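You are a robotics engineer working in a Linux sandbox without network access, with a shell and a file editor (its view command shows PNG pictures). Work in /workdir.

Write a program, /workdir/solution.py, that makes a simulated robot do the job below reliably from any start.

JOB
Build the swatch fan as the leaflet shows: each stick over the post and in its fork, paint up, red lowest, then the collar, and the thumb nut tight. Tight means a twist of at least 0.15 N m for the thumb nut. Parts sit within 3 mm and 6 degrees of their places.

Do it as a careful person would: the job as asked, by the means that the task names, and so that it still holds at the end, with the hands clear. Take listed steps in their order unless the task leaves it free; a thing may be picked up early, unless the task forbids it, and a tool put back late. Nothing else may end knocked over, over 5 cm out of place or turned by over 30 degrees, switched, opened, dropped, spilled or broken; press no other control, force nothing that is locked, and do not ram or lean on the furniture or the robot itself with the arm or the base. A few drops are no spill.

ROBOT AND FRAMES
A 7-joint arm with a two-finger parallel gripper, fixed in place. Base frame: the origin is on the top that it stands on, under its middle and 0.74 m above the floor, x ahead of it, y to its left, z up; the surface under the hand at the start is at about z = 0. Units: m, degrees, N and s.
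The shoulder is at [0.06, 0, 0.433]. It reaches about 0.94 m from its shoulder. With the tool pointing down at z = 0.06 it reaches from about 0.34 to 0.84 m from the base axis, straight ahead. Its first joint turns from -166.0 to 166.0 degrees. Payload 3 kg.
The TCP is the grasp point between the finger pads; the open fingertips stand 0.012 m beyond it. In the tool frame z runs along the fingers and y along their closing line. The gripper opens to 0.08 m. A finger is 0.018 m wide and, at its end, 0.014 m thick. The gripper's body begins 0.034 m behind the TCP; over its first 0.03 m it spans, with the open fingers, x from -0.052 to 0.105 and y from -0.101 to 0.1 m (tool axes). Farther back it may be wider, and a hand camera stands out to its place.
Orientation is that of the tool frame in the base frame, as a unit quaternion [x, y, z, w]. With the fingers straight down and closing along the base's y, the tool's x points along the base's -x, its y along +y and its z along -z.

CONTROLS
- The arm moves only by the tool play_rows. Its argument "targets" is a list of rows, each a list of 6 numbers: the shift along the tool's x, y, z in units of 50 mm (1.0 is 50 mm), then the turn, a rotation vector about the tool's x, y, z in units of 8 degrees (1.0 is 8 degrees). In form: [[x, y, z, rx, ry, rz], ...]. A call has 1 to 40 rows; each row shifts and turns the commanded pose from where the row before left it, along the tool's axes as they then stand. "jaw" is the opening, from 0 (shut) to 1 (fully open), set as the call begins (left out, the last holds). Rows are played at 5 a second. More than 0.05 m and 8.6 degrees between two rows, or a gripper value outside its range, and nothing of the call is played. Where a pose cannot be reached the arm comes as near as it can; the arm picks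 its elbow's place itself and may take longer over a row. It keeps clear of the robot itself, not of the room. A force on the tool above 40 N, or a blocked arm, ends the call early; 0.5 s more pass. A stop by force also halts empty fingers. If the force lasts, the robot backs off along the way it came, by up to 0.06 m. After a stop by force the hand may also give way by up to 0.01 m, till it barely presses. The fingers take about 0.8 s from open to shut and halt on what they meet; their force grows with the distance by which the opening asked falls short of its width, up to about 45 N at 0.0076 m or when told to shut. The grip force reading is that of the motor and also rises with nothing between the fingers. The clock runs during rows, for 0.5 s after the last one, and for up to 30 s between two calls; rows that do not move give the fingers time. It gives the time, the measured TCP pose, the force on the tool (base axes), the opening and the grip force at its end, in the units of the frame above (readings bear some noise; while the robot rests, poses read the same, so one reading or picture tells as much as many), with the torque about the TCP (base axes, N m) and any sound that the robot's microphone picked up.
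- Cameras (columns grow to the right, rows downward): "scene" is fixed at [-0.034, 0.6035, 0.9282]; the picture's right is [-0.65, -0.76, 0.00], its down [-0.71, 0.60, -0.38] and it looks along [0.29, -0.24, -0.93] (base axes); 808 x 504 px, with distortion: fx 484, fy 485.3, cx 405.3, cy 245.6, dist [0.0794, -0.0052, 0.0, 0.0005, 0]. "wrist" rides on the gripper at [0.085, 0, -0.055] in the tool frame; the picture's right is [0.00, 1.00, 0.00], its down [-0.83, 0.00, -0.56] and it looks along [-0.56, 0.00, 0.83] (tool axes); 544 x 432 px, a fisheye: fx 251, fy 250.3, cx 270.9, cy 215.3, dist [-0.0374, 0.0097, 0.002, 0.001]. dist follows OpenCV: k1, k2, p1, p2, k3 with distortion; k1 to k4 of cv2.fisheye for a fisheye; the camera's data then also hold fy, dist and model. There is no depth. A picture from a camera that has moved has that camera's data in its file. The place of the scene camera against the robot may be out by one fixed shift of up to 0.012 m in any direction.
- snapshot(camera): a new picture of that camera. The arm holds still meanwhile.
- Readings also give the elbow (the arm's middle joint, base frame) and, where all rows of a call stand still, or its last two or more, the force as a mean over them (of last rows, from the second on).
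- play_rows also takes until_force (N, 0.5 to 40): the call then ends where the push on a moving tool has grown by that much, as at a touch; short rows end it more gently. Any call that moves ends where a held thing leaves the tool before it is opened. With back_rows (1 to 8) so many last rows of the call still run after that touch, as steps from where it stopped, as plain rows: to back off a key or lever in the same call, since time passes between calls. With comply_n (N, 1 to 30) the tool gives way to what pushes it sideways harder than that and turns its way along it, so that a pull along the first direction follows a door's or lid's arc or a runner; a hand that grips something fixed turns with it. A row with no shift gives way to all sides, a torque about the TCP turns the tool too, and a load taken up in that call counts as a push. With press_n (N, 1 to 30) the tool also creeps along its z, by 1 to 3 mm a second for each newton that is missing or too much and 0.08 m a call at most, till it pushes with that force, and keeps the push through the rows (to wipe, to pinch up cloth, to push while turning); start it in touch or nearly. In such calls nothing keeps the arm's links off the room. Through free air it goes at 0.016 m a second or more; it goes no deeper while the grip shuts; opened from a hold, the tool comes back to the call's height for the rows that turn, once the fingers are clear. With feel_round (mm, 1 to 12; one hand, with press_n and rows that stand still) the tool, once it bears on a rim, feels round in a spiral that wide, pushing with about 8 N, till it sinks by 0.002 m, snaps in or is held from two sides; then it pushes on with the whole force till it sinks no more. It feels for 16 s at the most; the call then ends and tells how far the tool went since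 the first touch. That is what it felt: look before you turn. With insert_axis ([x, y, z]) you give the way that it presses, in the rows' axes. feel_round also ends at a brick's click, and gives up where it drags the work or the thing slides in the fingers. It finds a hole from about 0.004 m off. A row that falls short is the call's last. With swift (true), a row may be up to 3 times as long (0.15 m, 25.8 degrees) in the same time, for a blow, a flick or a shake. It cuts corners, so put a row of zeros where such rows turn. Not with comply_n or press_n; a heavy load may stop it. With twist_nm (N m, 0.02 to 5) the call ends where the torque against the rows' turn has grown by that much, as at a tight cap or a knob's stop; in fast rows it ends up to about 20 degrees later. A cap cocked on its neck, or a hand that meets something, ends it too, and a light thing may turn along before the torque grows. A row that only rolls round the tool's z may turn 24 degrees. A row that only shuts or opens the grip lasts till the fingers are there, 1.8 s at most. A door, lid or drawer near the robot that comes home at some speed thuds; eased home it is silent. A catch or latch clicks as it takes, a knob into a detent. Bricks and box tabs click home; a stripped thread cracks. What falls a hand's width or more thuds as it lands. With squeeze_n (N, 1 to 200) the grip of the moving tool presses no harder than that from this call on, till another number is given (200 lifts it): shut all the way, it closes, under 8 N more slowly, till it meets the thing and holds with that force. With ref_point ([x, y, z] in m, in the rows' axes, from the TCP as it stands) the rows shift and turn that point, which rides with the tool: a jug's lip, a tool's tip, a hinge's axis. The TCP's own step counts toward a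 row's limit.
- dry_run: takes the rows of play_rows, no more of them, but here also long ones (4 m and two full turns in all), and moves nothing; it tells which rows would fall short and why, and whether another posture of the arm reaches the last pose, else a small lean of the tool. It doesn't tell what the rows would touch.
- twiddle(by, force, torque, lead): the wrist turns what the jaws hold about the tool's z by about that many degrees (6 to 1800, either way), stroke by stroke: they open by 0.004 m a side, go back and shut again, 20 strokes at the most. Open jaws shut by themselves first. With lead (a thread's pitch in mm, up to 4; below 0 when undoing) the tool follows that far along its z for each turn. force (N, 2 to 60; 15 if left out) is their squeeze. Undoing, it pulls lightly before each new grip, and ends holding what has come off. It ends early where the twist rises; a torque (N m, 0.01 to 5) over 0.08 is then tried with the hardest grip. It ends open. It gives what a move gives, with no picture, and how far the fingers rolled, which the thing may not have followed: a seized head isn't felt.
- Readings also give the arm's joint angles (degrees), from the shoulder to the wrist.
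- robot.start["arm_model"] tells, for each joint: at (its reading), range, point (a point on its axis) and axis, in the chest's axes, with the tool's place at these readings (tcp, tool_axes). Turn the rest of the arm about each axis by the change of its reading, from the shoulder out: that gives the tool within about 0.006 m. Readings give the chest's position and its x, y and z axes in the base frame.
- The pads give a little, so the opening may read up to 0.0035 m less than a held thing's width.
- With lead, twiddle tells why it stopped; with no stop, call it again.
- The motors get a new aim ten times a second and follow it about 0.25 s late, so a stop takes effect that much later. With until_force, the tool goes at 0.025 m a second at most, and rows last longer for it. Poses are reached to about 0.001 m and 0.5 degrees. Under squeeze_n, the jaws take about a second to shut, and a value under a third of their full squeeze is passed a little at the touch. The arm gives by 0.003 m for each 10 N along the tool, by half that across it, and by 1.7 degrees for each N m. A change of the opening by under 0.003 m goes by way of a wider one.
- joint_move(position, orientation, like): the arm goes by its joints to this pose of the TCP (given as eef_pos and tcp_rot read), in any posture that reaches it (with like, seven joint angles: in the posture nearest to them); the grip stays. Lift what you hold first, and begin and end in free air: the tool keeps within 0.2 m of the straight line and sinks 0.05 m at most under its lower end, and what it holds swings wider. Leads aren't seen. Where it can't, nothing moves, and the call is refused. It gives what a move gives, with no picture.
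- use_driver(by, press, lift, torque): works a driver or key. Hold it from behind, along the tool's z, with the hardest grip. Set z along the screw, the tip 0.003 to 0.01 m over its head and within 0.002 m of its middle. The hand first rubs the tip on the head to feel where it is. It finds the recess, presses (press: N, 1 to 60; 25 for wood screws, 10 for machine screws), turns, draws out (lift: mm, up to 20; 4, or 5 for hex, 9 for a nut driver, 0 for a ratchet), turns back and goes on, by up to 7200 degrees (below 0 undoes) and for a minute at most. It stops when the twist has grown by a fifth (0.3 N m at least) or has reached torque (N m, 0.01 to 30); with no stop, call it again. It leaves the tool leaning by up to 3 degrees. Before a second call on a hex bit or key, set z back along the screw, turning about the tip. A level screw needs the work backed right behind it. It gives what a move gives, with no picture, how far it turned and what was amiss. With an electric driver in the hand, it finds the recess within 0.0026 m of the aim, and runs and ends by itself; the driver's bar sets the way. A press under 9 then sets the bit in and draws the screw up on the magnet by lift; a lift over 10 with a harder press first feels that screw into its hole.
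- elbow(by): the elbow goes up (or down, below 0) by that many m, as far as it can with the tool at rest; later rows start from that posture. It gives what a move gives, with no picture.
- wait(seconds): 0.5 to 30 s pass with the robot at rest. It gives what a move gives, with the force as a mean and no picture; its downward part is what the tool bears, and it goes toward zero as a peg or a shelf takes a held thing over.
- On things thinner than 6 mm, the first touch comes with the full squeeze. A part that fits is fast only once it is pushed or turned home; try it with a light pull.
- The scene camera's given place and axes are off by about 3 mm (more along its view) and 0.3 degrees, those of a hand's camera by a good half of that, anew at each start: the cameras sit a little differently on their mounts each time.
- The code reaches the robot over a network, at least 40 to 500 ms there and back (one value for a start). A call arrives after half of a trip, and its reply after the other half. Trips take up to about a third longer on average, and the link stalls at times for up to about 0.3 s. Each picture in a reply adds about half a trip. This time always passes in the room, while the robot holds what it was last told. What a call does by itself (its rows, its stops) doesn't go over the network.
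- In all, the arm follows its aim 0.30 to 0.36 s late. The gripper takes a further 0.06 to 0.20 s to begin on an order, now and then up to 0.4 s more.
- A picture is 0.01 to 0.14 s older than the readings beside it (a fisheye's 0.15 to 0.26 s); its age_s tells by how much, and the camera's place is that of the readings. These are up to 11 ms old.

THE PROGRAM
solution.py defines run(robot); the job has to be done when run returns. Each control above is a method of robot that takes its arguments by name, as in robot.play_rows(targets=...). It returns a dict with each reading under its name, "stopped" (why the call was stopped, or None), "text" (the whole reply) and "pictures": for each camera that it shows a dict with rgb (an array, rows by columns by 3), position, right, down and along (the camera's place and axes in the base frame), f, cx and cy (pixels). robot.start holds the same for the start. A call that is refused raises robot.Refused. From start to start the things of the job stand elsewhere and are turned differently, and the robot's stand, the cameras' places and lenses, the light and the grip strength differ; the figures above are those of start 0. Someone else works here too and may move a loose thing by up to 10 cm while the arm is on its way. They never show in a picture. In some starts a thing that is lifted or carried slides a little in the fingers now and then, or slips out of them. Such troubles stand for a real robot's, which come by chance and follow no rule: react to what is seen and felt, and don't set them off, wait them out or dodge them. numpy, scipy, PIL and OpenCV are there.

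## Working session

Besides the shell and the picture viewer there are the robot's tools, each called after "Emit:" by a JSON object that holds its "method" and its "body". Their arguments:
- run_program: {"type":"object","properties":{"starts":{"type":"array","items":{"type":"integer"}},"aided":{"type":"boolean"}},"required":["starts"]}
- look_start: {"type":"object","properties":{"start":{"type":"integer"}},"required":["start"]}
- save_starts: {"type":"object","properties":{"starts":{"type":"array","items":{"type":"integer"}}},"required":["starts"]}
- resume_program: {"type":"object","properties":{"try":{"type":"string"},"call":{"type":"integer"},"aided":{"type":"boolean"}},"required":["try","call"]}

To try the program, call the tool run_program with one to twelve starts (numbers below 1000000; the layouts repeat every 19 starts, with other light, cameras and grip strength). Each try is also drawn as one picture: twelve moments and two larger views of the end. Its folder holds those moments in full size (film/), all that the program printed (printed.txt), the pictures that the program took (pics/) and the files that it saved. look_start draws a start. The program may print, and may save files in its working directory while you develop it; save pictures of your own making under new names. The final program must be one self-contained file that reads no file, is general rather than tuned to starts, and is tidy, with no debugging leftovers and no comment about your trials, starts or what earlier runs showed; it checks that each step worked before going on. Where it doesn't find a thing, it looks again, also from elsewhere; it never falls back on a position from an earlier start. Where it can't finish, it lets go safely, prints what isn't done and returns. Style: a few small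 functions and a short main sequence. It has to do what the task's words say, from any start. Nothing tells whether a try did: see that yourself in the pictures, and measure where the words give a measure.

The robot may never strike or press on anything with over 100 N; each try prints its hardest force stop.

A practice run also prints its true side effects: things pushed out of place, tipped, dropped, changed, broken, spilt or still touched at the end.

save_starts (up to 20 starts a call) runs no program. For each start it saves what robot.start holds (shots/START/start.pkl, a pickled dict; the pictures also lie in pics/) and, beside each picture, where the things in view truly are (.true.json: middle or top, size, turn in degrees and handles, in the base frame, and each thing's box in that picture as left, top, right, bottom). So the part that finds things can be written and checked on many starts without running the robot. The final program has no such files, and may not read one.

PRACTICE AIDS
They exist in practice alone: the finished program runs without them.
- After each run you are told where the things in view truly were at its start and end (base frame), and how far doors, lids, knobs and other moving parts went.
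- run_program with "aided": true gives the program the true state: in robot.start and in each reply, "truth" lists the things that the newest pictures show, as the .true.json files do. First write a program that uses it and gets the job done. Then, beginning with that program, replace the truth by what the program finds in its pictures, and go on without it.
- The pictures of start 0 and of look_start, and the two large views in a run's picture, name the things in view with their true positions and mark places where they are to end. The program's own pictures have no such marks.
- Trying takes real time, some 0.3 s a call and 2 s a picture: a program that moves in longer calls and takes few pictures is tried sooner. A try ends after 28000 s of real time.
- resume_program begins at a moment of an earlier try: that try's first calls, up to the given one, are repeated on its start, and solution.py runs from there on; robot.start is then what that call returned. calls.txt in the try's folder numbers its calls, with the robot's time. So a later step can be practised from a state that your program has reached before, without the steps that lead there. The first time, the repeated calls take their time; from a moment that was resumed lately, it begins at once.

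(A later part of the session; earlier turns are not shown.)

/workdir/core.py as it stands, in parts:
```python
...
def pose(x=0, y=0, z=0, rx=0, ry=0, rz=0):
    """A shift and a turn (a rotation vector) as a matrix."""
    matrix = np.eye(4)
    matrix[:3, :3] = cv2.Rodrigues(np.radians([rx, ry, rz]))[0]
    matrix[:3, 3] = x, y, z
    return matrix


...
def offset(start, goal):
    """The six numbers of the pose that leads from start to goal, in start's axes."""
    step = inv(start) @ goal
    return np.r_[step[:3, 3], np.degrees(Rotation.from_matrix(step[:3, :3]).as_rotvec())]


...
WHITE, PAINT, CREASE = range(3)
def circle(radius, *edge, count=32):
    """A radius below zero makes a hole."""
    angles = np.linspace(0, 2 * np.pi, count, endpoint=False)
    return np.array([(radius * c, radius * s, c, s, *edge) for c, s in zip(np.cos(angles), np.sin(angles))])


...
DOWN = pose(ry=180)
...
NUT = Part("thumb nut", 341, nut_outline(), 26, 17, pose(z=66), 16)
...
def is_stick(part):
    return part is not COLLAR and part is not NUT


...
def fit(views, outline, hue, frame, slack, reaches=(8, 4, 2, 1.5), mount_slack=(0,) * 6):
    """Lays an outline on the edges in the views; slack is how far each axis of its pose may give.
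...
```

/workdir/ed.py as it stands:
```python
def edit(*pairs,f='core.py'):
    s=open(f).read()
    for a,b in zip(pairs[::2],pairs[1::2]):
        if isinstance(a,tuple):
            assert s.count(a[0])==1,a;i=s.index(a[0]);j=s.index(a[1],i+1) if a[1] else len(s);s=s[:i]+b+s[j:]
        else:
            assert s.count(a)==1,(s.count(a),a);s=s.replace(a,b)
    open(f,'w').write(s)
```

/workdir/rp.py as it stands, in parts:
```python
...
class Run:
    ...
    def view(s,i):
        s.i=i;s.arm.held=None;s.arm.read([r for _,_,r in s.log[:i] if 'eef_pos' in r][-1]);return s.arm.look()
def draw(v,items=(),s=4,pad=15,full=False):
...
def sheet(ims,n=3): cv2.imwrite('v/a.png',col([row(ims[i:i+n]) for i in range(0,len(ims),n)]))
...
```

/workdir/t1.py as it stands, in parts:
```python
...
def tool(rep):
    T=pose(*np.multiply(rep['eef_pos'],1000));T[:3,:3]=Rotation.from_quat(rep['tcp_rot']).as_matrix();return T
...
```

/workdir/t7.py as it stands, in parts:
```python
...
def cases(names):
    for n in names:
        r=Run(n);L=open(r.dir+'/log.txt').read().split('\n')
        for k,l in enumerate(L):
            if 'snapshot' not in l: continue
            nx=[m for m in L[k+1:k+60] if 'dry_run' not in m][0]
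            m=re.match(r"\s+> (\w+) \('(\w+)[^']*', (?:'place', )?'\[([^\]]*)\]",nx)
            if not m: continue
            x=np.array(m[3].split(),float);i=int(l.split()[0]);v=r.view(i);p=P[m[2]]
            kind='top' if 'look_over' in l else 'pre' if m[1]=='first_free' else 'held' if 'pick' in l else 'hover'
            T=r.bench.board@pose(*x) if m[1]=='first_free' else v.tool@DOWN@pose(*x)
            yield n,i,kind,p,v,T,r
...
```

View /workdir/v/a.png

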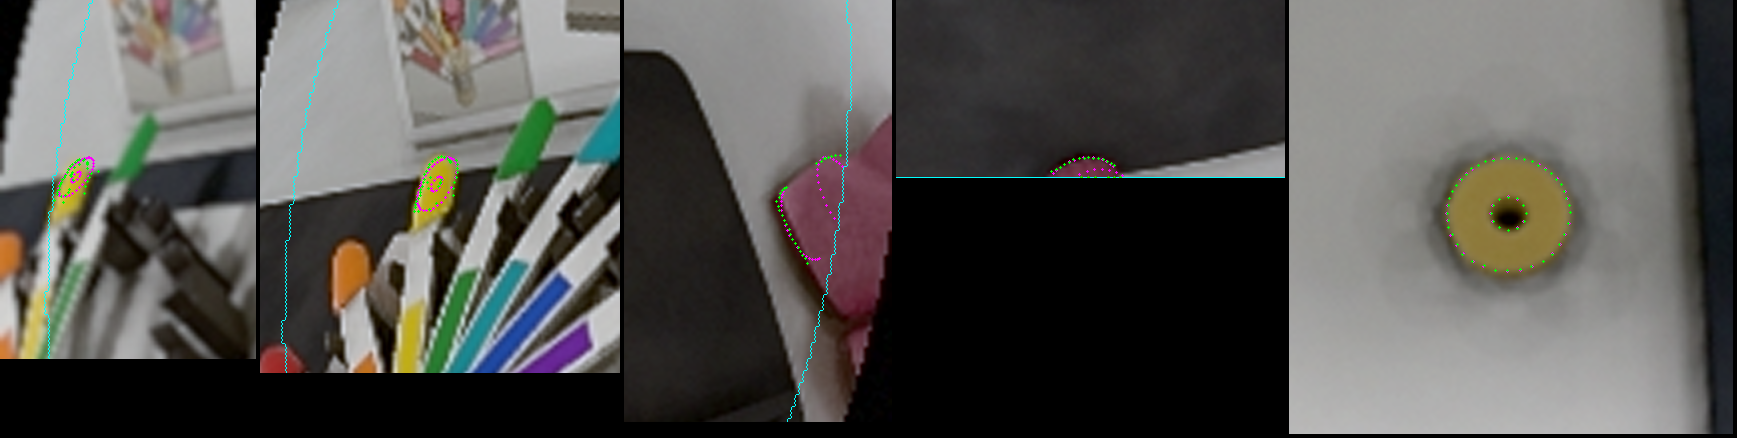

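```bash
cd /workdir && python3 - <<'E'
from ed import edit
edit('for x in (40, 50, 60, 110, 120)','for x in (40, 50, 60, 110, 120, 130)',
'''            if found.support > 0.55 and (part.name not in self.places or norm((found.frame - view.camera)[:3, 3]) < 250):
                self.places[part.name] = found.frame
''','''            if found.support < (0.55 if is_stick(part) else 0.8):
                continue
            if part.name not in self.places or norm((found.frame - view.camera)[:3, 3]) < 250:
                self.places[part.name] = found.frame
''')
E
cat core.py tail.py > solution.py; python3 -c "import solution"
```

```text
(no output)
```

Emit:
{"method": "run_program", "body": {"starts": [20,21,23,25,28,31]}}

```text
start 20: the program ran to its end; ended at 695 s after 309 calls; force stops 0; side effects: none; picture: runs/012_start20/film.png
truly, at the start (base frame, m): red swatch stick middle [0.326, 0.243, 0.021], turned -90.0 degrees; orange swatch stick middle [0.326, 0.691, 0.021], turned -90.0 degrees; yellow swatch stick middle [0.326, 0.335, 0.021], turned -90.0 degrees; green swatch stick middle [0.326, 0.783, 0.021], turned -90.0 degrees; teal swatch stick middle [0.326, 0.197, 0.021], turned -90.0 degrees; blue swatch stick middle [0.326, 0.645, 0.021], turned -90.0 degrees; purple swatch stick middle [0.326, 0.737, 0.021], turned -90.0 degrees; pink swatch stick middle [0.326, 0.289, 0.021], turned -90.0 degrees; gold collar middle [0.318, 0.272, 0.01], turned -160.0 degrees; thumb nut middle [0.206, 0.532, 0.015], turned -97.0 degrees; leaflet middle [0.595, 0.475, 0.133], turned -89.0 degrees; swatch stand middle [0.36, 0.49, 0.037], turned -90.0 degrees; black work board middle [0.315, 0.49, 0.009], turned -90.0 degrees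; pink towel middle [0.362, 0.021, 0.027], its own corners [[0.31, 0.113, 0.003], [0.399, 0.018, 0.003], [0.282, -0.066, 0.006], [0.418, 0.134, 0.003]], 21% lying open
truly, at the end (base frame, m): red swatch stick middle [0.339, 0.547, 0.039], turned -20.0 degrees; orange swatch stick middle [0.358, 0.537, 0.041], turned -40.0 degrees; yellow swatch stick middle [0.371, 0.52, 0.044], turned -60.0 degrees; green swatch stick middle [0.378, 0.5, 0.046], turned -80.0 degrees; teal swatch stick middle [0.378, 0.478, 0.048], turned -100.0 degrees; blue swatch stick middle [0.372, 0.459, 0.051], turned -120.0 degrees; purple swatch stick middle [0.357, 0.443, 0.053], turned -140.0 degrees; pink swatch stick middle [0.339, 0.432, 0.056], turned -160.0 degrees; thumb nut middle [0.319, 0.489, 0.072], turned 143.0 degrees; swatch stand middle [0.359, 0.489, 0.037], turned -90.0 degrees; black work board middle [0.315, 0.49, 0.009], turned -90.0 degrees; leaflet middle [0.595, 0.475, 0.133], turned -89.0 degrees
yellow stick: it slipped out of the fingers; trying again
The fan is built and the thumb nut is tight.
calls 310 time 695.1

start 21: the program ran to its end; ended at 615 s after 283 calls; force stops 0; side effects: none; picture: runs/012_start21/film.png
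truly, at the start (base frame, m): red swatch stick middle [0.243, -0.276, 0.021], turned 180.0 degrees; orange swatch stick middle [0.691, -0.276, 0.021], turned 180.0 degrees; yellow swatch stick middle [0.335, -0.276, 0.021], turned 180.0 degrees; green swatch stick middle [0.783, -0.276, 0.021], turned 180.0 degrees; teal swatch stick middle [0.197, -0.276, 0.021], turned 180.0 degrees; blue swatch stick middle [0.645, -0.276, 0.021], turned 180.0 degrees; purple swatch stick middle [0.737, -0.276, 0.021], turned 180.0 degrees; pink swatch stick middle [0.289, -0.276, 0.021], turned 180.0 degrees; gold collar middle [0.25, -0.191, 0.01], turned -33.0 degrees; thumb nut middle [0.372, -0.106, 0.014], turned 144.0 degrees; swatch stand middle [0.49, -0.31, 0.037], turned 180.0 degrees; black work board middle [0.49, -0.265, 0.009], turned -180.0 degrees; leaflet middle [0.424, -0.539, 0.133], turned 178.0 degrees
truly, at the end (base frame, m): red swatch stick middle [0.546, -0.289, 0.039], turned -110.0 degrees; orange swatch stick middle [0.535, -0.307, 0.041], turned -129.0 degrees; yellow swatch stick middle [0.519, -0.321, 0.044], turned -150.0 degrees; green swatch stick middle [0.499, -0.328, 0.046], turned -170.0 degrees; teal swatch stick middle [0.478, -0.329, 0.048], turned 171.0 degrees; blue swatch stick middle [0.458, -0.321, 0.051], turned 150.0 degrees; purple swatch stick middle [0.442, -0.307, 0.053], turned 130.0 degrees; pink swatch stick middle [0.431, -0.289, 0.056], turned 110.0 degrees; thumb nut middle [0.488, -0.268, 0.072], turned -22.0 degrees; swatch stand middle [0.489, -0.308, 0.037], turned -180.0 degrees; black work board middle [0.49, -0.265, 0.009], turned 180.0 degrees; leaflet middle [0.424, -0.539, 0.133], turned 178.0 degrees
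thumb nut: it is no longer where it was; trying again
The fan is built and the thumb nut is tight.
calls 284 time 614.5

start 23: the program ran to its end; ended at 671 s after 290 calls; force stops 0; side effects: none; picture: runs/012_start23/film.png
truly, at the start (base frame, m): red swatch stick middle [0.326, 0.243, 0.021], turned -90.0 degrees; orange swatch stick middle [0.326, 0.691, 0.021], turned -90.0 degrees; yellow swatch stick middle [0.326, 0.335, 0.021], turned -90.0 degrees; green swatch stick middle [0.326, 0.783, 0.021], turned -90.0 degrees; teal swatch stick middle [0.326, 0.197, 0.021], turned -90.0 degrees; blue swatch stick middle [0.326, 0.645, 0.021], turned -90.0 degrees; purple swatch stick middle [0.326, 0.737, 0.021], turned -90.0 degrees; pink swatch stick middle [0.326, 0.289, 0.021], turned -90.0 degrees; gold collar middle [0.179, 0.316, 0.01], turned 23.0 degrees; thumb nut middle [0.213, 0.387, 0.015], turned -65.0 degrees; swatch stand middle [0.36, 0.49, 0.037], turned -90.0 degrees; black work board middle [0.315, 0.49, 0.009], turned -90.0 degrees; leaflet middle [0.59, 0.49, 0.133], turned -90.0 degrees
truly, at the end (base frame, m): red swatch stick middle [0.34, 0.548, 0.039], turned -20.0 degrees; orange swatch stick middle [0.358, 0.537, 0.041], turned -40.0 degrees; yellow swatch stick middle [0.372, 0.521, 0.044], turned -60.0 degrees; green swatch stick middle [0.379, 0.501, 0.046], turned -80.0 degrees; teal swatch stick middle [0.379, 0.479, 0.048], turned -100.0 degrees; blue swatch stick middle [0.372, 0.459, 0.051], turned -120.0 degrees; purple swatch stick middle [0.359, 0.443, 0.053], turned -140.0 degrees; pink swatch stick middle [0.339, 0.433, 0.056], turned -160.0 degrees; thumb nut middle [0.319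, 0.49, 0.072], turned 166.0 degrees; swatch stand middle [0.359, 0.49, 0.037], turned -90.0 degrees; black work board middle [0.315, 0.49, 0.009], turned -90.0 degrees; leaflet middle [0.59, 0.49, 0.133], turned -90.0 degrees
The fan is built and the thumb nut is tight.
calls 291 time 670.3

start 25: the program ran to its end; ended at 562 s after 307 calls; force stops 0; side effects: none; picture: runs/012_start25/film.png
truly, at the start (base frame, m): red swatch stick middle [0.402, -0.059, 0.021], turned -135.0 degrees; orange swatch stick middle [0.719, 0.258, 0.021], turned -135.0 degrees; yellow swatch stick middle [0.467, 0.006, 0.021], turned -135.0 degrees; green swatch stick middle [0.784, 0.323, 0.021], turned -135.0 degrees; teal swatch stick middle [0.37, -0.091, 0.021], turned -135.0 degrees; blue swatch stick middle [0.687, 0.225, 0.021], turned -135.0 degrees; purple swatch stick middle [0.752, 0.29, 0.021], turned -135.0 degrees; pink swatch stick middle [0.435, -0.026, 0.021], turned -135.0 degrees; gold collar middle [0.73, 0.386, 0.01], turned -138.0 degrees; thumb nut middle [0.303, -0.011, 0.015], turned 139.0 degrees; black work board middle [0.569, 0.124, 0.009], turned -135.0 degrees; swatch stand middle [0.601, 0.092, 0.037], turned -135.0 degrees; leaflet middle [0.747, -0.086, 0.133], turned -136.0 degrees
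truly, at the end (base frame, m): red swatch stick middle [0.627, 0.147, 0.039], turned -66.0 degrees; orange swatch stick middle [0.632, 0.126, 0.041], turned -85.0 degrees; yellow swatch stick middle [0.631, 0.105, 0.044], turned -105.0 degrees; green swatch stick middle [0.622, 0.086, 0.046], turned -125.0 degrees; teal swatch stick middle [0.606, 0.071, 0.048], turned -145.0 degrees; blue swatch stick middle [0.587, 0.062, 0.051], turned -165.0 degrees; purple swatch stick middle [0.566, 0.06, 0.053], turned 175.0 degrees; pink swatch stick middle [0.545, 0.065, 0.056], turned 155.0 degrees; thumb nut middle [0.571, 0.121, 0.072], turned 25.0 degrees; swatch stand middle [0.6, 0.092, 0.037], turned -135.0 degrees; black work board middle [0.569, 0.124, 0.009], turned -135.0 degrees; leaflet middle [0.747, -0.086, 0.133], turned -136.0 degrees
thumb nut: it is no longer where it was; trying again
The fan is built and the thumb nut is tight.
calls 308 time 562.4

start 28: the program ran to its end; ended at 514 s after 288 calls; force stops 0; side effects: none; picture: runs/012_start28/film.png
truly, at the start (base frame, m): red swatch stick middle [0.326, 0.243, 0.021], turned -90.0 degrees; orange swatch stick middle [0.326, 0.691, 0.021], turned -90.0 degrees; yellow swatch stick middle [0.326, 0.335, 0.021], turned -90.0 degrees; green swatch stick middle [0.326, 0.783, 0.021], turned -90.0 degrees; teal swatch stick middle [0.326, 0.197, 0.021], turned -90.0 degrees; blue swatch stick middle [0.326, 0.645, 0.021], turned -90.0 degrees; purple swatch stick middle [0.326, 0.737, 0.021], turned -90.0 degrees; pink swatch stick middle [0.326, 0.289, 0.021], turned -90.0 degrees; gold collar middle [0.134, 0.43, 0.004], turned -21.0 degrees; thumb nut middle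 [0.219, 0.261, 0.015], turned 75.0 degrees; swatch stand middle [0.36, 0.49, 0.037], turned -90.0 degrees; black work board middle [0.315, 0.49, 0.009], turned -90.0 degrees; leaflet middle [0.595, 0.484, 0.133], turned -91.0 degrees
truly, at the end (base frame, m): red swatch stick middle [0.341, 0.547, 0.039], turned -20.0 degrees; orange swatch stick middle [0.359, 0.536, 0.041], turned -39.0 degrees; yellow swatch stick middle [0.373, 0.52, 0.044], turned -59.0 degrees; green swatch stick middle [0.38, 0.5, 0.046], turned -80.0 degrees; teal swatch stick middle [0.38, 0.479, 0.048], turned -100.0 degrees; blue swatch stick middle [0.373, 0.459, 0.051], turned -120.0 degrees; purple swatch stick middle [0.359, 0.443, 0.053], turned -140.0 degrees; pink swatch stick middle [0.341, 0.432, 0.056], turned -160.0 degrees; thumb nut middle [0.32, 0.489, 0.072], turned -43.0 degrees; swatch stand middle [0.36, 0.489, 0.037], turned -90.0 degrees; black work board middle [0.315, 0.49, 0.009], turned -90.0 degrees; leaflet middle [0.595, 0.484, 0.133], turned -91.0 degrees
The fan is built and the thumb nut is tight.
calls 289 time 513.7

start 31: the program ran to its end; ended at 667 s after 313 calls; force stops 0; side effects: none; picture: runs/012_start31/film.png
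truly, at the start (base frame, m): red swatch stick middle [0.402, -0.059, 0.021], turned -135.0 degrees; orange swatch stick middle [0.719, 0.258, 0.021], turned -135.0 degrees; yellow swatch stick middle [0.467, 0.006, 0.021], turned -135.0 degrees; green swatch stick middle [0.784, 0.323, 0.021], turned -135.0 degrees; teal swatch stick middle [0.37, -0.091, 0.021], turned -135.0 degrees; blue swatch stick middle [0.687, 0.226, 0.021], turned -135.0 degrees; purple swatch stick middle [0.752, 0.291, 0.021], turned -135.0 degrees; pink swatch stick middle [0.435, -0.026, 0.021], turned -135.0 degrees; gold collar middle [0.619, 0.247, 0.01], turned -59.0 degrees; thumb nut middle [0.553, 0.284, 0.015], turned -83.0 degrees; pink towel middle [0.271, -0.241, 0.027], its own corners [[0.3, -0.139, 0.003], [0.295, -0.27, 0.003], [0.152, -0.246, 0.006], [0.39, -0.201, 0.003]], 21% lying open; leaflet middle [0.755, -0.072, 0.133], turned -134.0 degrees
truly, at the end (base frame, m): red swatch stick middle [0.624, 0.146, 0.039], turned -64.0 degrees; orange swatch stick middle [0.63, 0.125, 0.041], turned -84.0 degrees; yellow swatch stick middle [0.628, 0.104, 0.044], turned -104.0 degrees; green swatch stick middle [0.619, 0.085, 0.046], turned -124.0 degrees; teal swatch stick middle [0.605, 0.07, 0.048], turned -143.0 degrees; blue swatch stick middle [0.586, 0.06, 0.051], turned -164.0 degrees; purple swatch stick middle [0.565, 0.058, 0.053], turned 176.0 degrees; pink swatch stick middle [0.544, 0.064, 0.056], turned 156.0 degrees; thumb nut middle [0.569, 0.119, 0.072], turned 173.0 degrees; swatch stand middle [0.597, 0.092, 0.037], turned -134.0 degrees; black work board middle [0.569, 0.124, 0.009], turned -135.0 degrees; leaflet middle [0.755, -0.072, 0.133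], turned -134.0 degrees
thumb nut: it is no longer where it was; trying again
The fan is built and the thumb nut is tight.
calls 314 time 667.0
```

```bash
cd /workdir; for s in 20 21 23 25 28 31; do echo == $s; grep -E "start_thread|twid|lay_down.*lower|thumb nut', '\[.*stand" runs/012_start$s/log.txt | sed -E "s/put_on_post\///; s/'ref_point[^]]*]//; s/'by'[^}]*//" | cut -c1-210; done
```

```text
== 20
294 start_thread play 13 {'until_force': 3} t=558 [318.4 488.2  83.7] F [-0.1, 1.0, -2.9] w 24.7 stopped in row 6: the force on the tool changed by as much as was aske 
295 start_thread play 14 {'press_n': 4, 'comply_n': 1, } t=562 [318.5 489.2  83. ] F [1.1, -1.4, 4.3] w 24.7  
296 start_thread play 9 {'until_force': 3} t=564 [318.4 489.3  83. ] F [0.6, 0.3, 0.1] w 24.7 stopped in row 4: the force on the tool changed by as much as was aske 
   > seat_error ('thumb nut', '[ 0.  -0.  -1.2  0.  -0.  -1.2]', 'stand', '[-1.  -0.1  0.   0.   0.   0.1]')
303 tighten twid 0 {} t=644 [318.7 489.6  79.9] F [0.2, 0.0, 0.0] w 39.2   fingers rolled=980.0
304 tighten twid 0 {} t=685 [318.4 489.3  79.9] F [0.3, -0.1, -0.5] w 39.7 the twist at the wrist rose to the torque asked for  fingers rolled=186.0
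   > seat_error ('thumb nut', '[-0.1 -0.  -4.4 -0.1 -0.  -4.4]', 'stand', '[-1.2 -0.1  0.   0.   0.  -0. ]')
== 21
   > seat_error ('thumb nut', '[None]', 'stand', '[-0.  -1.2  0.   0.   0.  -0.1]')
268 start_thread play 13 {'until_force': 3} t=474 [ 490.7 -270.7   79.9] F [2.9, -0.6, -2.5] w 25.1 stopped in row 10: the force on the tool changed by as much as was ask 
269 start_thread play 14 {'press_n': 4, 'comply_n': 1, } t=478 [ 487.5 -271.2   79.7] F [-4.1, -1.3, 3.9] w 25.1  
270 start_thread play 9 {'until_force': 3} t=480 [ 487.5 -271.2   79.7] F [-1.7, -0.5, 0.1] w 25.1 stopped in row 4: the force on the tool changed by as much as was aske 
   > seat_error ('thumb nut', '[ 0.  -0.1 -0.8  0.  -0.1 -0.8]', 'stand', '[-0.5 -1.9  0.   0.   0.   0.2]')
277 tighten twid 0 {} t=556 [ 488.5 -269.    79.4] F [-0.5, 0.3, 0.2] w 39.9   fingers rolled=990.0
278 tighten twid 0 {} t=606 [ 489.5 -269.3   79.1] F [0.6, 0.0, -0.8] w 39.1 the twist at the wrist rose to the torque asked for  fingers rolled=361.0
   > seat_error ('thumb nut', '[-0.  -0.1 -4.3 -0.  -0.1 -4.3]', 'stand', '[-1.7 -2.6  0.   0.   0.   0.1]')
== 23
275 start_thread play 12 {'until_force': 3} t=520 [319.1 489.1  83.1] F [0.1, 1.4, -2.5] w 24.5 stopped in row 3: the force on the tool changed by as much as was aske 
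276 start_thread play 14 {'press_n': 4, 'comply_n': 1, } t=523 [318.6 490.5  82.7] F [-0.1, 1.0, 5.7] w 24.8  
277 start_thread play 9 {'until_force': 3} t=525 [318.6 490.5  82.7] F [2.7, 4.7, -2.7] w 24.8 stopped in row 2: the force on the tool changed by as much as was aske 
   > seat_error ('thumb nut', '[ 0.   0.1 -1.1  0.   0.1 -1.1]', 'stand', '[ 0.5  0.5  0.   0.   0.  -0.2]')
284 tighten twid 0 {} t=601 [319.8 490.2  80.6] F [0.1, -0.4, -1.0] w 40.4   fingers rolled=980.0
285 tighten twid 0 {} t=660 [318.7 490.7  80.6] F [-0.2, 1.0, -0.2] w 39.9 the twist at the wrist rose to the torque asked for  fingers rolled=408.0
   > seat_error ('thumb nut', '[-0.   0.1 -4.1 -0.   0.1 -4.1]', 'stand', '[-0.5  0.2  0.   0.   0.  -0.1]')
== 25
   > seat_error ('thumb nut', '[None]', 'stand', '[ 3.7 -3.3  0.   0.   0.  -0.1]')
292 start_thread play 12 {'until_force': 3} t=437 [570.2 119.8  83.8] F [0.2, 0.3, -2.7] w 24.7 stopped in row 4: the force on the tool changed by as much as was aske 
293 start_thread play 14 {'press_n': 4, 'comply_n': 1, } t=441 [571.5 122.   83.2] F [3.8, 2.0, 3.4] w 24.8  
294 start_thread play 9 {'until_force': 3} t=442 [571.6 122.   83.2] F [0.6, 0.8, 0.5] w 24.8 stopped in row 3: the force on the tool changed by as much as was aske 
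   > seat_error ('thumb nut', '[ 0.  -0.1 -1.1  0.  -0.1 -1.1]', 'stand', '[ 2.8 -3.5  0.   0.   0.  -0.1]')
301 tighten twid 0 {} t=517 [571.8 120.3  79.7] F [-0.2, -0.6, -0.2] w 40.2   fingers rolled=980.0
302 tighten twid 0 {} t=556 [572.  120.3  79.2] F [-0.1, 0.5, -0.2] w 40.2 the twist at the wrist rose to the torque asked for  fingers rolled=284.0
   > seat_error ('thumb nut', '[-0.  -0.1 -4.3 -0.  -0.1 -4.3]', 'stand', '[ 2.3 -3.9  0.   0.   0.  -0.2]')
== 28
273 start_thread play 13 {'until_force': 3} t=382 [319.6 488.8  84.4] F [-0.6, 0.3, -0.3] w 24.9 stopped in row 6: the force on the tool changed by as much as was aske 
274 start_thread play 14 {'press_n': 4, 'comply_n': 1, } t=386 [319.4 489.1  83.4] F [1.5, 1.4, 2.4] w 25.0  
275 start_thread play 9 {'until_force': 3} t=387 [319.4 489.1  83.4] F [0.3, 0.5, 1.1] w 25.0 stopped in row 4: the force on the tool changed by as much as was aske 
   > seat_error ('thumb nut', '[ 0.  0. -1.  0.  0. -1.]', 'stand', '[ 0.9 -0.2  0.   0.   0.   0.1]')
282 tighten twid 0 {} t=460 [319.6 489.2  81.3] F [0.9, -0.5, -0.1] w 40.5   fingers rolled=980.0
283 tighten twid 0 {} t=507 [318.9 488.8  81.1] F [0.7, -0.3, -0.3] w 39.9 the twist at the wrist rose to the torque asked for  fingers rolled=222.0
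   > seat_error ('thumb nut', '[-0.  -0.  -4.4 -0.  -0.  -4.4]', 'stand', '[ 0.4 -0.2  0.   0.   0.   0.3]')
== 31
   > seat_error ('thumb nut', '[None]', 'stand', '[ 3.  -2.8  0.   0.   0.  -0.3]')
290 start_thread play 12 {'until_force': 3} t=514 [571.8 118.7  84.6] F [0.0, 0.0, -0.1] w 24.8 stopped in row 3: the force on the tool changed by as much as was aske 
291 start_thread play 14 {'press_n': 4, 'comply_n': 1, } t=518 [570.3 118.1  84.3] F [-2.0, -1.4, 3.9] w 24.8  
292 start_thread play 9 {'until_force': 3} t=521 [570.4 118.2  86. ] F [-0.2, -0.9, -1.1] w 24.8  
297 start_thread play 12 {'until_force': 3} t=530 [571.2 118.6  84.6] F [-0.4, 0.2, 0.2] w 24.8 stopped in row 3: the force on the tool changed by as much as was aske 
298 start_thread play 5 {'press_n': 3, 'feel_round': 2} t=548 [566.5 119.1  83.4] F [2.3, 2.9, 7.0] w 24.7   the tool went since the first touch=[-0.0047, 0.0004, -0.0011]
299 start_thread play 14 {'press_n': 4, 'comply_n': 1, } t=552 [569.  122.4  82.8] F [5.6, 0.2, 1.1] w 24.7  
300 start_thread play 9 {'until_force': 3} t=553 [569.  122.4  82.8] F [1.4, 0.8, -0.3] w 24.7 stopped in row 1: the force on the tool changed by as much as was aske 
   > seat_error ('thumb nut', '[ 0.  -0.1 -1.   0.  -0.1 -1. ]', 'stand', '[ 1.3 -5.5  0.   0.   0.   0.3]')
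307 tighten twid 0 {} t=631 [569.3 119.6  79.9] F [-0.9, 0.1, 0.1] w 40.1   fingers rolled=980.0
308 tighten twid 0 {} t=658 [568.4 118.7  79.5] F [-0.4, -0.4, 0.2] w 39.9 the twist at the wrist rose to the torque asked for  fingers rolled=149.0
   > seat_error ('thumb nut', '[-0.  -0.2 -4.1 -0.  -0.2 -4.1]', 'stand', '[ 0.4 -6.4  0.   0.   0.   0.9]')
```

View /workdir/runs/012_start31/film.png

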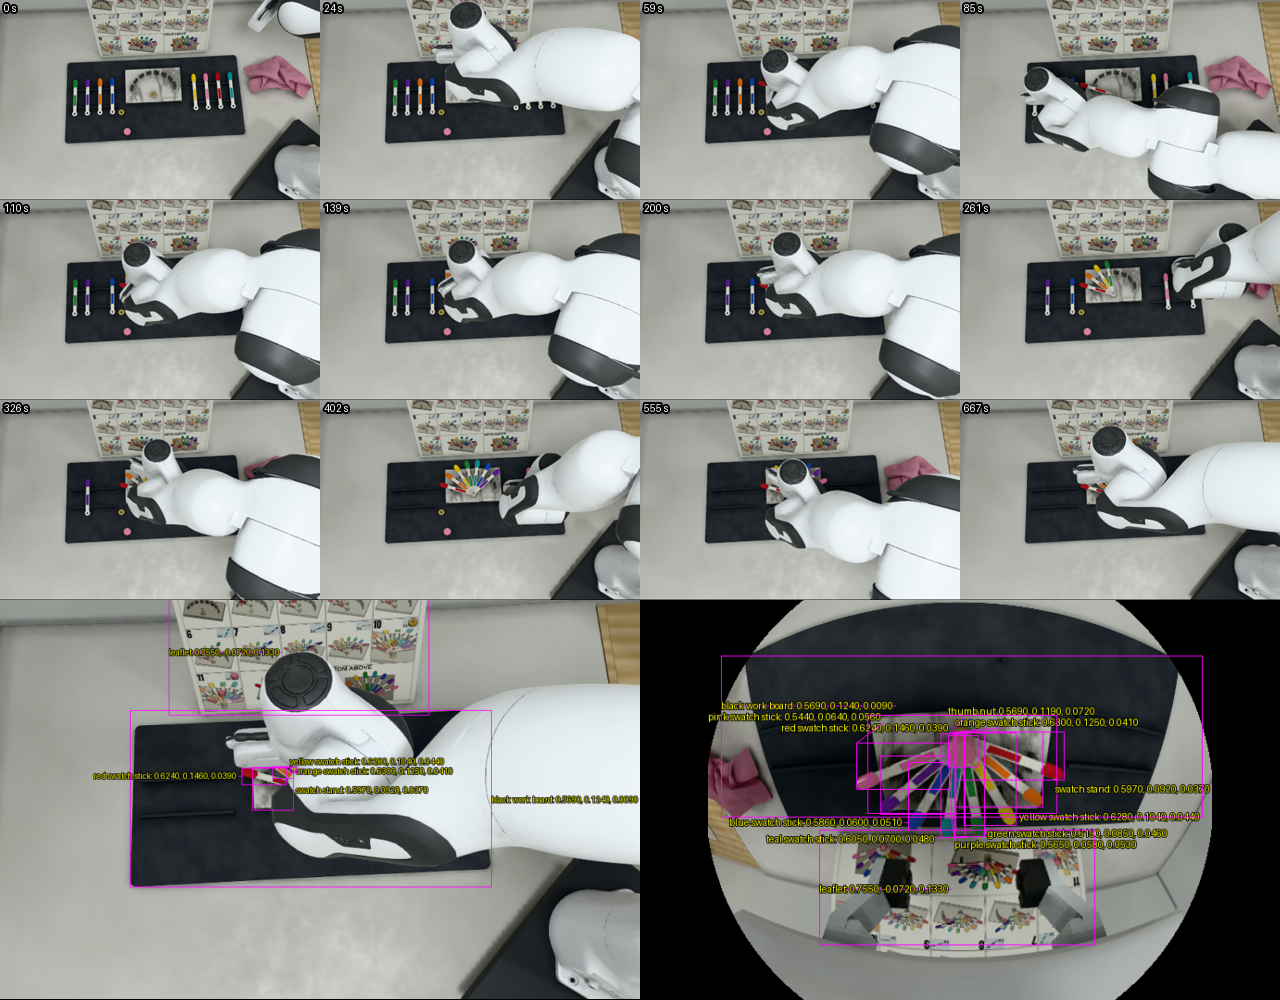

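```bash
cd /workdir && for s in 20 21 23 25 28 31; do echo == $s $(grep -c feel_round runs/012_start$s/log.txt); grep -E "> (in_hand|first_free) \('(thumb|collar)|> calib|seat_error \('(collar|pink)" runs/012_start$s/log.txt | tr -s ' ' | tr -d "'" | cut -c1-150; done
```

```text
== 20 6
 > calibrate ([-0.9 0.8 0. 0. 0. -0.1], [ 1.5 -0.2 -5.5 -0.1 0. 0. ])
 > seat_error (pink stick, [ 0.9 -0.6 0.4 0.9 0.5 0.3], stand, [-1.6 0.6 0. 0. 0. -0.2])
 > first_free (collar, place, [ -3.2 -217. 9.7 0.5 -2.6 0. ], tool, [ -3.5 -217.1 23.2 0. -0. 0. ])
 > first_free (collar, place, [ -3.7 -217.2 8.3 0.3 -2. -0. ], tool, [ -3.9 -217.2 21.8 0. -0. 0. ])
 > in_hand (collar, [ 0.7 0.8 -12.7 0.2 -0.2 0.1])
 > in_hand (collar, [ 0.4 0.8 -12.8 0.2 1.3 0.1])
 > seat_error (collar, [0. 0.4 0.3 0. 0.4 0.3], stand, [-0.9 0.4 0. 0. 0. -0.2])
 > first_free (thumb nut, place, [-115.9 42.4 9.6 -1.3 -1.2 0. ], tool, [-116.1 42.6 25.6 0. -0. 0. ])
 > first_free (thumb nut, place, [-115.3 42.4 6.5 -1.4 -2.6 0. ], tool, [-115.7 42.6 22.5 0. -0. 0. ])
 > in_hand (thumb nut, [ 1.4 0.5 -17.1 -1.7 -2.6 -0.1])
 > in_hand (thumb nut, [ 0.5 0.7 -17.3 -1.6 6. 0. ])
== 21 7
 > calibrate ([-0.7 -0.7 0. 0. 0. -0.1], [-0.9 0.7 -5.4 -0. 0.1 0.1])
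 > seat_error (pink stick, [0.1 0.7 0.7 0.1 0. 0.2], stand, [-0.7 -1.2 0. 0. 0. -0.1])
 > first_free (collar, place, [ -80.2 -240.9 9.6 -0.4 -1.7 0. ], tool, [ -80.4 -240.8 23.1 0. -0. 0. ])
 > first_free (collar, place, [ -80.7 -240.9 8.3 0.1 -1.3 0. ], tool, [ -80.8 -240.9 21.8 0. -0. 0. ])
 > in_hand (collar, [ 0. 0.7 -13.4 -0.2 -0.4 0. ])
 > in_hand (collar, [ -0.3 0.7 -13.5 -0.3 0.8 0. ])
 > seat_error (collar, [-0. -0.2 0.4 -0. -0.2 0.4], stand, [ 0. -1.2 0. 0. 0. -0.1])
 > first_free (thumb nut, place, [-165.1 -118.8 9.4 0.1 -9.6 0. ], tool, [-166.4 -118.8 25.3 0. -0. 0. ])
 > first_free (thumb nut, place, [-194.9 -76.1 1.9 -1.8 -10.9 0. ], tool, [-196.4 -75.9 17.8 0. -0. 0. ])
 > first_free (thumb nut, place, [-193.2 -75.9 -2.7 -0.1 -5.4 0.1], tool, [-194. -75.9 13.2 0. -0. 0. ])
 > in_hand (thumb nut, [ 0.7 0.6 -15.6 -0.2 -4.4 0.2])
 > in_hand (thumb nut, [ 0.4 0.6 -15.8 -0.2 -2.5 0.1])
== 23 4
 > calibrate ([-0.1 0.7 0. 0. 0. -0.1], [ 0.9 -1.2 2.7 -0.1 0.1 0. ])
 > seat_error (pink stick, [-0.5 -0.4 0.8 -0.5 0.1 0.5], stand, [-0.1 0.9 0. 0. 0. -0.1])
 > first_free (collar, place, [-141.7 -173.6 8.6 -0.3 0.2 0. ], tool, [-141.7 -173.6 22.1 0. -0. 0. ])
 > first_free (collar, place, [-142.2 -173.1 8.3 0.1 -0.7 0. ], tool, [-142.3 -173.1 21.8 0. -0. 0. ])
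 > in_hand (collar, [ 1.2 0.4 -14. 0.1 -0.3 0.2])
 > in_hand (collar, [ 1.1 0.4 -14.1 0.1 0.3 0.2])
 > seat_error (collar, [-0.1 -0.1 -0.7 -0.1 -0.1 -0.7], stand, [ 0.5 0.7 0. 0. 0. -0.1])
 > first_free (thumb nut, place, [-108.1 -102.3 9.2 0.2 -1.1 0. ], tool, [-108.3 -102.3 25.2 0. -0. 0. ])
 > first_free (thumb nut, place, [-107.8 -102.4 6.5 -0.5 -2.7 -0. ], tool, [-108.1 -102.3 22.5 0. -0. 0. ])
 > in_hand (thumb nut, [ -0.3 0.4 -15.1 -0.6 6. -0.3])
 > in_hand (thumb nut, [ 1. 0.8 -15.2 -0.6 4.3 -0.3])
== 25 6
 > calibrate ([ 2.9 -3.2 0. 0. 0. -0.1], [-0.4 1.6 -1.4 -0. -0.1 0. ])
 > seat_error (pink stick, [ 0.1 0.5 1.1 0.1 -0.1 0.8], stand, [ 2.8 -3. 0. 0. 0. -0.1])
 > first_free (collar, place, [-74.4 295.8 9.9 0.4 -1.7 -0. ], tool, [-74.6 295.7 23.4 -0. -0. 0. ])
 > first_free (collar, place, [-75. 295.7 8.2 0.5 -1.9 0. ], tool, [-75.1 295.6 21.7 -0. -0. 0. ])
 > in_hand (collar, [ 0.5 -0.9 -13.5 0.3 -0.7 -0.3])
 > in_hand (collar, [ 0.3 -0.9 -13.7 0.2 0.7 -0.3])
 > seat_error (collar, [0. 0. 1.1 0. 0. 1.1], stand, [ 3.6 -3.1 0. 0. 0. -0.2])
 > first_free (thumb nut, place, [ -96.6 -287.4 11.4 -0.8 -0.8 -0. ], tool, [ -96.8 -287.3 27.4 -0. -0. 0. ])
 > first_free (thumb nut, place, [ -54.7 -246.3 11.1 -0.5 -1.7 -0. ], tool, [ -55. -246.3 27.1 -0. -0. 0. ])
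 > first_free (thumb nut, place, [ -54.3 -246.2 7.3 -0.2 -2.4 0. ], tool, [ -54.6 -246.2 23.3 -0. -0. 0. ])
 > in_hand (thumb nut, [ 0.1 -1.1 -15.9 -0.2 -3.4 -0.1])
 > in_hand (thumb nut, [ 0.6 -1.1 -16.8 -0.2 5.4 -0.1])
== 28 3
 > calibrate ([ 0. 1. 0. 0. 0. -0.1], [-1.1 0.3 0.3 -0. 0.2 0.1])
 > seat_error (pink stick, [ 0.1 0.7 0.5 0.1 0.3 -0.1], stand, [ 0. 1.1 0. 0. 0. -0.2])
 > first_free (collar, place, [-187.1 -59.5 2.7 0.2 3. 0. ], tool, [-186.8 -59.5 16.2 0. -0. 0. ])
 > first_free (collar, place, [-187. -59.2 1.7 -0. 0.8 0. ], tool, [-186.9 -59.2 15.2 0. -0. 0. ])
 > in_hand (collar, [ -0.1 0.6 -13.1 -0.1 -0.2 0.2])
 > in_hand (collar, [ -0.1 0.6 -13.2 -0.1 0.2 0.2])
 > seat_error (collar, [ 0. -0.2 1.1 0. -0.2 1.1], stand, [ 0.9 0.7 0. 0. 0. -0.1])
 > first_free (thumb nut, place, [-101.5 -228.2 8.5 -0.4 -1.2 0. ], tool, [-101.7 -228.2 24.5 0. -0. 0. ])
 > first_free (thumb nut, place, [-101. -228.3 6.1 0.3 -2.4 0. ], tool, [-101.3 -228.4 22.1 0. -0. 0. ])
 > in_hand (thumb nut, [ 0.3 0.8 -17.4 0.3 -2.7 -0.2])
 > in_hand (thumb nut, [ -0. 0.8 -17.3 0.2 5.6 -0.2])
== 31 4
 > calibrate ([ 1.9 -2.4 0. 0. 0. -0.3], [-2.8 1.1 0.3 -0.1 0. 0. ])
 > seat_error (pink stick, [-0.2 -0.1 1. -0.2 -0.3 0.5], stand, [ 2. -2.2 0. 0. 0. -0.3])
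 > first_free (collar, place, [-55.7 120.4 9.7 0.6 -0.8 0. ], tool, [-55.8 120.4 23.2 -0. -0. 0. ])
 > first_free (collar, place, [-56.3 119.9 8.4 0.4 -0.5 0. ], tool, [-56.3 119.9 21.9 -0. -0. 0. ])
 > in_hand (collar, [ -0.4 -0. -13.7 0.4 -1.3 0. ])
 > in_hand (collar, [ -0.7 -0.1 -13.8 0.3 0.1 0. ])
 > seat_error (collar, [0. 0. 1.3 0. 0. 1.3], stand, [ 2.8 -2.8 0. 0. 0. -0.3])
 > first_free (thumb nut, place, [-129.1 99.3 9.9 0.1 -1.2 -0. ], tool, [-129.3 99.3 25.9 -0. -0. 0. ])
 > first_free (thumb nut, place, [-61.4 96.1 9.9 0.4 -1.6 -0. ], tool, [-61.6 96. 25.9 -0. -0. 0. ])
 > first_free (thumb nut, place, [-61. 95.8 6.8 0.6 -2. 0. ], tool, [-61.3 95.7 22.8 -0. -0. 0. ])
 > in_hand (thumb nut, [ -0.9 -0. -15. 0.9 6.1 -0.3])
 > in_hand (thumb nut, [ 0.1 0.8 -15.2 0.9 5. -0.3])
 > in_hand (thumb nut, [ 0.3 1. -15.5 0.9 5.2 -0.3])
```

```bash
cd /workdir && cat > t9.py <<'E'
from t7 import *
ims=[]
for n,i,kind,p,v,T,r in cases(['012_start'+s for s in '20 21 23 25 28 31'.split()]):
    if p is NUT and kind in('held','hover'): print(n,i,kind,end='; ');ims.append(draw(v,[(p.outline,p.hue,T)],3.3,10))
sheet(ims[:12],6)
E
python3 t9.py
```

```text
Traceback (most recent call last):
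  File "/workdir/t9.py", line 3, in <module>
    for n,i,kind,p,v,T,r in cases(['012_start'+s for s in '20 21 23 25 28 31'.split()]):
                            ~~~~~^^^^^^^^^^^^^^^^^^^^^^^^^^^^^^^^^^^^^^^^^^^^^^^^^^^^^^
  File "/workdir/t7.py", line 11, in cases
    x=np.array(m[3].split(),float);i=int(l.split()[0]);v=r.view(i);p=P[m[2]]
ValueError: could not convert string to float: 'None'
```

View /workdir/v/a.png

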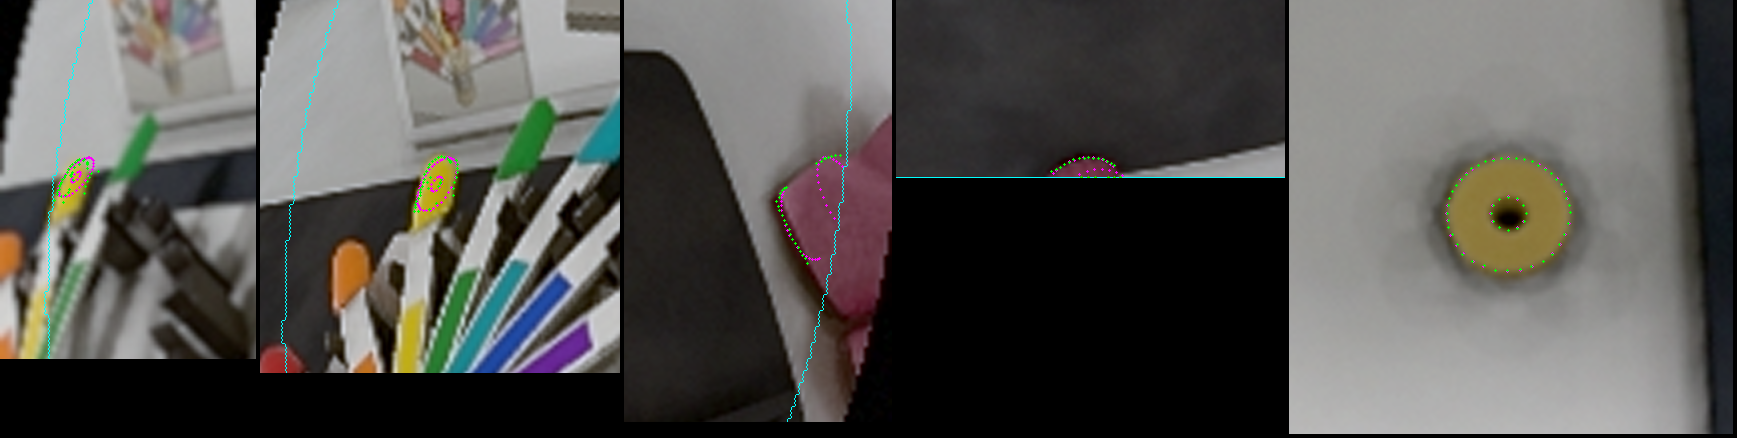

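```bash
cd /workdir && sed -i "s/if not m: continue/if not m or m[1]=='seat_error': continue/" t7.py && python3 t9.py && echo ok
```

```text
012_start20 289 held; 012_start20 292 hover; 012_start21 263 held; 012_start21 266 hover; 012_start23 270 held; 012_start23 273 hover; 012_start25 287 held; 012_start25 290 hover; 012_start28 268 held; 012_start28 271 hover; 012_start31 285 held; 012_start31 288 hover; 012_start31 295 hover; ok
```

View /workdir/v/a.png

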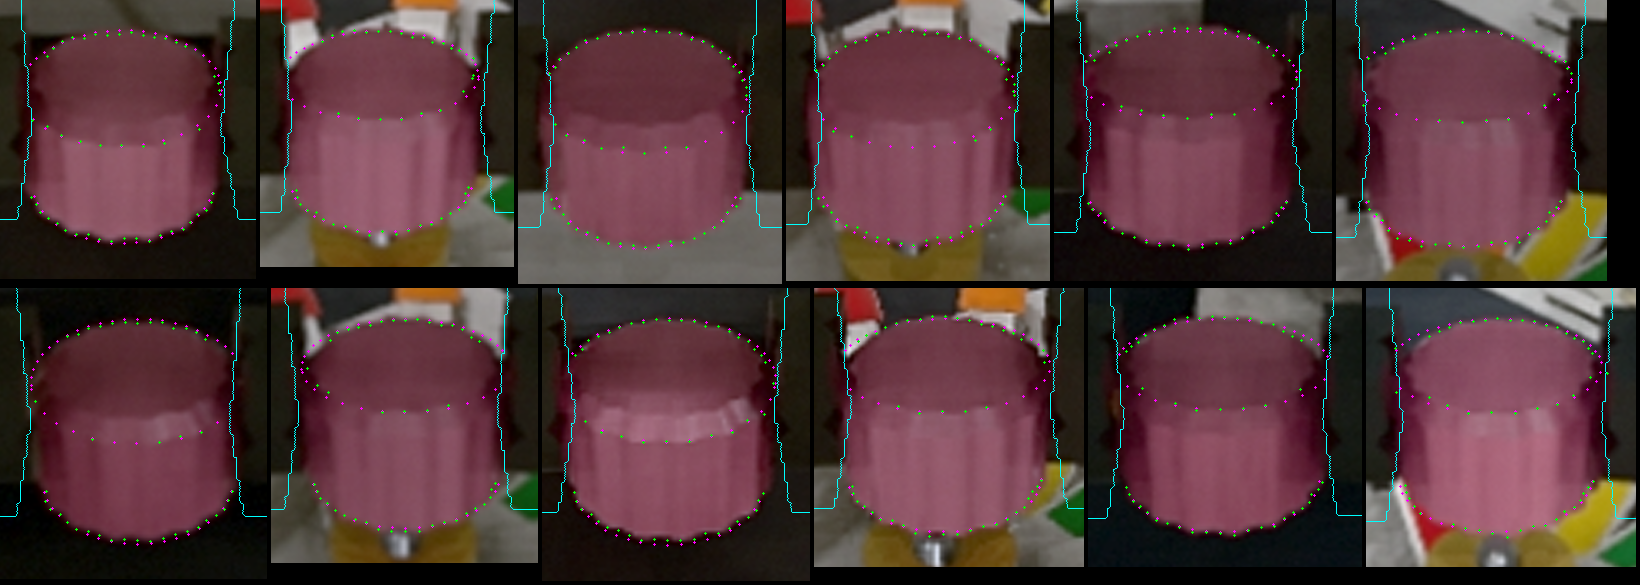

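```bash
cd /workdir && cat > t9.py <<'E'
from t7 import *
C=[c for c in cases(['012_start'+s for s in '20 21 23 25 28 31'.split()]) if c[3] is NUT];nan=np.nan
def O(R,c,h,cre):
    o=[circle(R,17-h,nan,PAINT,count=48),circle(R,nan,0,PAINT,count=48)] if 'B' in cre else [circle(R-c,17,nan,PAINT,count=48),circle(R,nan,0,PAINT,count=48)]
    if 'u' in cre:o.append(circle(R-c,nan,17,CREASE))
    if 'l' in cre:o.append(circle(R,nan,17-h,CREASE))
    return np.vstack(o)
for R,c,h,cre in [(12.8,1.5,1.5,'B'),(12.8,1,1,'B'),(12.8,1,1,'Bul'),(12.8,1.3,1.3,'Bul'),(12.8,1.5,1.5,'Bul'),(13,1.5,1.5,'Bul'),(12.8,1.3,1.3,'Bu'),(12.6,1.3,1.3,'Bul'),(12.6,1.3,1.3,'B')]:
    o=O(R,c,h,cre);S=collections.defaultdict(list)
    for n,i,kind,p,v,T,r in C:
        if kind in('held','hover'):
            ref=v.tool@DOWN;z=offset(ref,T)[2];f=fit([v],o,p.hue,ref@pose(z=-16),(2,1,.5,.5,4,0));S['hand'].append(np.r_[offset(ref,f.frame)[[0,1,2,4]],f.support])
        else:
            f=fit([v],o,p.hue,T,(3,3,4,8,8,0));e=offset(r.bench.board,f.frame)
            if e[0]>-150:S[kind].append(np.r_[e[[2,3,4]],f.support])
    print(R,c,h,cre,*[f'{k} {np.mean(a,0).round(1)}±{np.std(a,0).round(1)}' for k,a in S.items()])
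    if (c,cre) in((1.3,'Bul'),) and R==12.8: print(np.array(S['hand']).T.round(2))
E
python3 t9.py | tr -s ' '
```

```text
12.8 1.5 1.5 B top [12.6 -0.3 -1.1 1. ]±[1.2 0.7 0.7 0. ] pre [ 8.5 -0.8 0.1 1. ]±[0.3 0.7 1. 0. ] hand [ 1.2 0.4 -15.7 -2.6 0.7]±[0.9 0.6 0.3 1.6 0.1]
12.8 1 1 B top [12.4 -0.2 -1.8 1. ]±[1.2 0.7 0.7 0. ] pre [ 7.6 -0.8 1.1 1. ]±[0.3 0.6 0.9 0. ] hand [ 0.9 0.4 -15.9 -1. 0.7]±[1. 0.6 0.2 1.9 0. ]
12.8 1 1 Bul top [13.1 -0.1 -3.3 0.8]±[1.3 0.5 0.4 0. ] pre [ 7.7 0. -5.6 0.7]±[0.3 0.9 2. 0. ] hand [ 0.7 0.4 -15.8 0.7 0.5]±[0.9 0.6 0.3 1.9 0.1]
12.8 1.3 1.3 Bul top [13.2 -0. -2.9 0.7]±[1.5 0.4 1.1 0. ] pre [ 8.3 -0. -7.3 0.7]±[0.2 1.2 1.1 0. ] hand [ 0.8 0.4 -15.7 0.6 0.5]±[0.9 0.6 0.3 1.3 0.1]
[[ 0.3 0.12 0.71 0.89 1.13 2.54 -0.35 0.68 -0.47 -0.32 0.8 2.01 1.79]
 [ 0.93 0.83 0.69 0.73 0.61 0.68 -0.99 -0.95 0.71 0.83 0.16 0.36 0.5 ]
 [-15.83 -16.14 -15.5 -15.42 -15.39 -15.43 -15.53 -16.03 -16.04 -16.11 -15.56 -15.66 -15.63]
 [ -0.86 1.92 -1.67 1.12 2.21 0.21 2.22 1.34 -1.64 0.85 1.81 -0.31 0.18]
 [ 0.56 0.56 0.41 0.5 0.39 0.5 0.45 0.56 0.66 0.6 0.48 0.56 0.6 ]]
12.8 1.5 1.5 Bul top [13.1 -0.1 -2. 0.7]±[2. 0.4 1.9 0. ] pre [ 8.7 -0.4 -8.9 0.7]±[0.3 1.1 0.4 0. ] hand [ 0.9 0.4 -15.7 -0. 0.5]±[1. 0.6 0.2 0.9 0.1]
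13 1.5 1.5 Bul top [12.3 -0.1 -3.4 0.7]±[1.8 0.4 2.2 0. ] pre [ 7.7 -0.3 -8.4 0.7]±[0.3 1.1 0.4 0. ] hand [ 1. 0.4 -15.7 0.5 0.5]±[0.9 0.6 0.3 0.7 0.1]
12.8 1.3 1.3 Bu top [15.3 -0.1 -5.7 0.9]±[1.1 0.6 0.4 0. ] pre [ 8.5 -0.3 -8.2 0.8]±[0.3 0.7 0.3 0. ] hand [ 0.7 0.4 -15.8 1.1 0.6]±[1. 0.6 0.2 2.5 0.1]
12.6 1.3 1.3 Bul top [14.4 -0.1 -2.2 0.7]±[1.5 0.4 0.7 0. ] pre [ 9.3 -0.3 -8.4 0.7]±[0.3 1.3 0.4 0. ] hand [ 0.6 0.4 -15.7 0.2 0.5]±[1. 0.6 0.2 1.6 0.1]
12.6 1.3 1.3 B top [13.5 -0.4 -0.4 1. ]±[1.2 0.7 0.9 0. ] pre [ 9. -0.9 0.6 1. ]±[0.3 0.8 0.9 0. ] hand [ 1. 0.4 -15.7 -2.8 0.7]±[1. 0.6 0.2 1.6 0.1]
```

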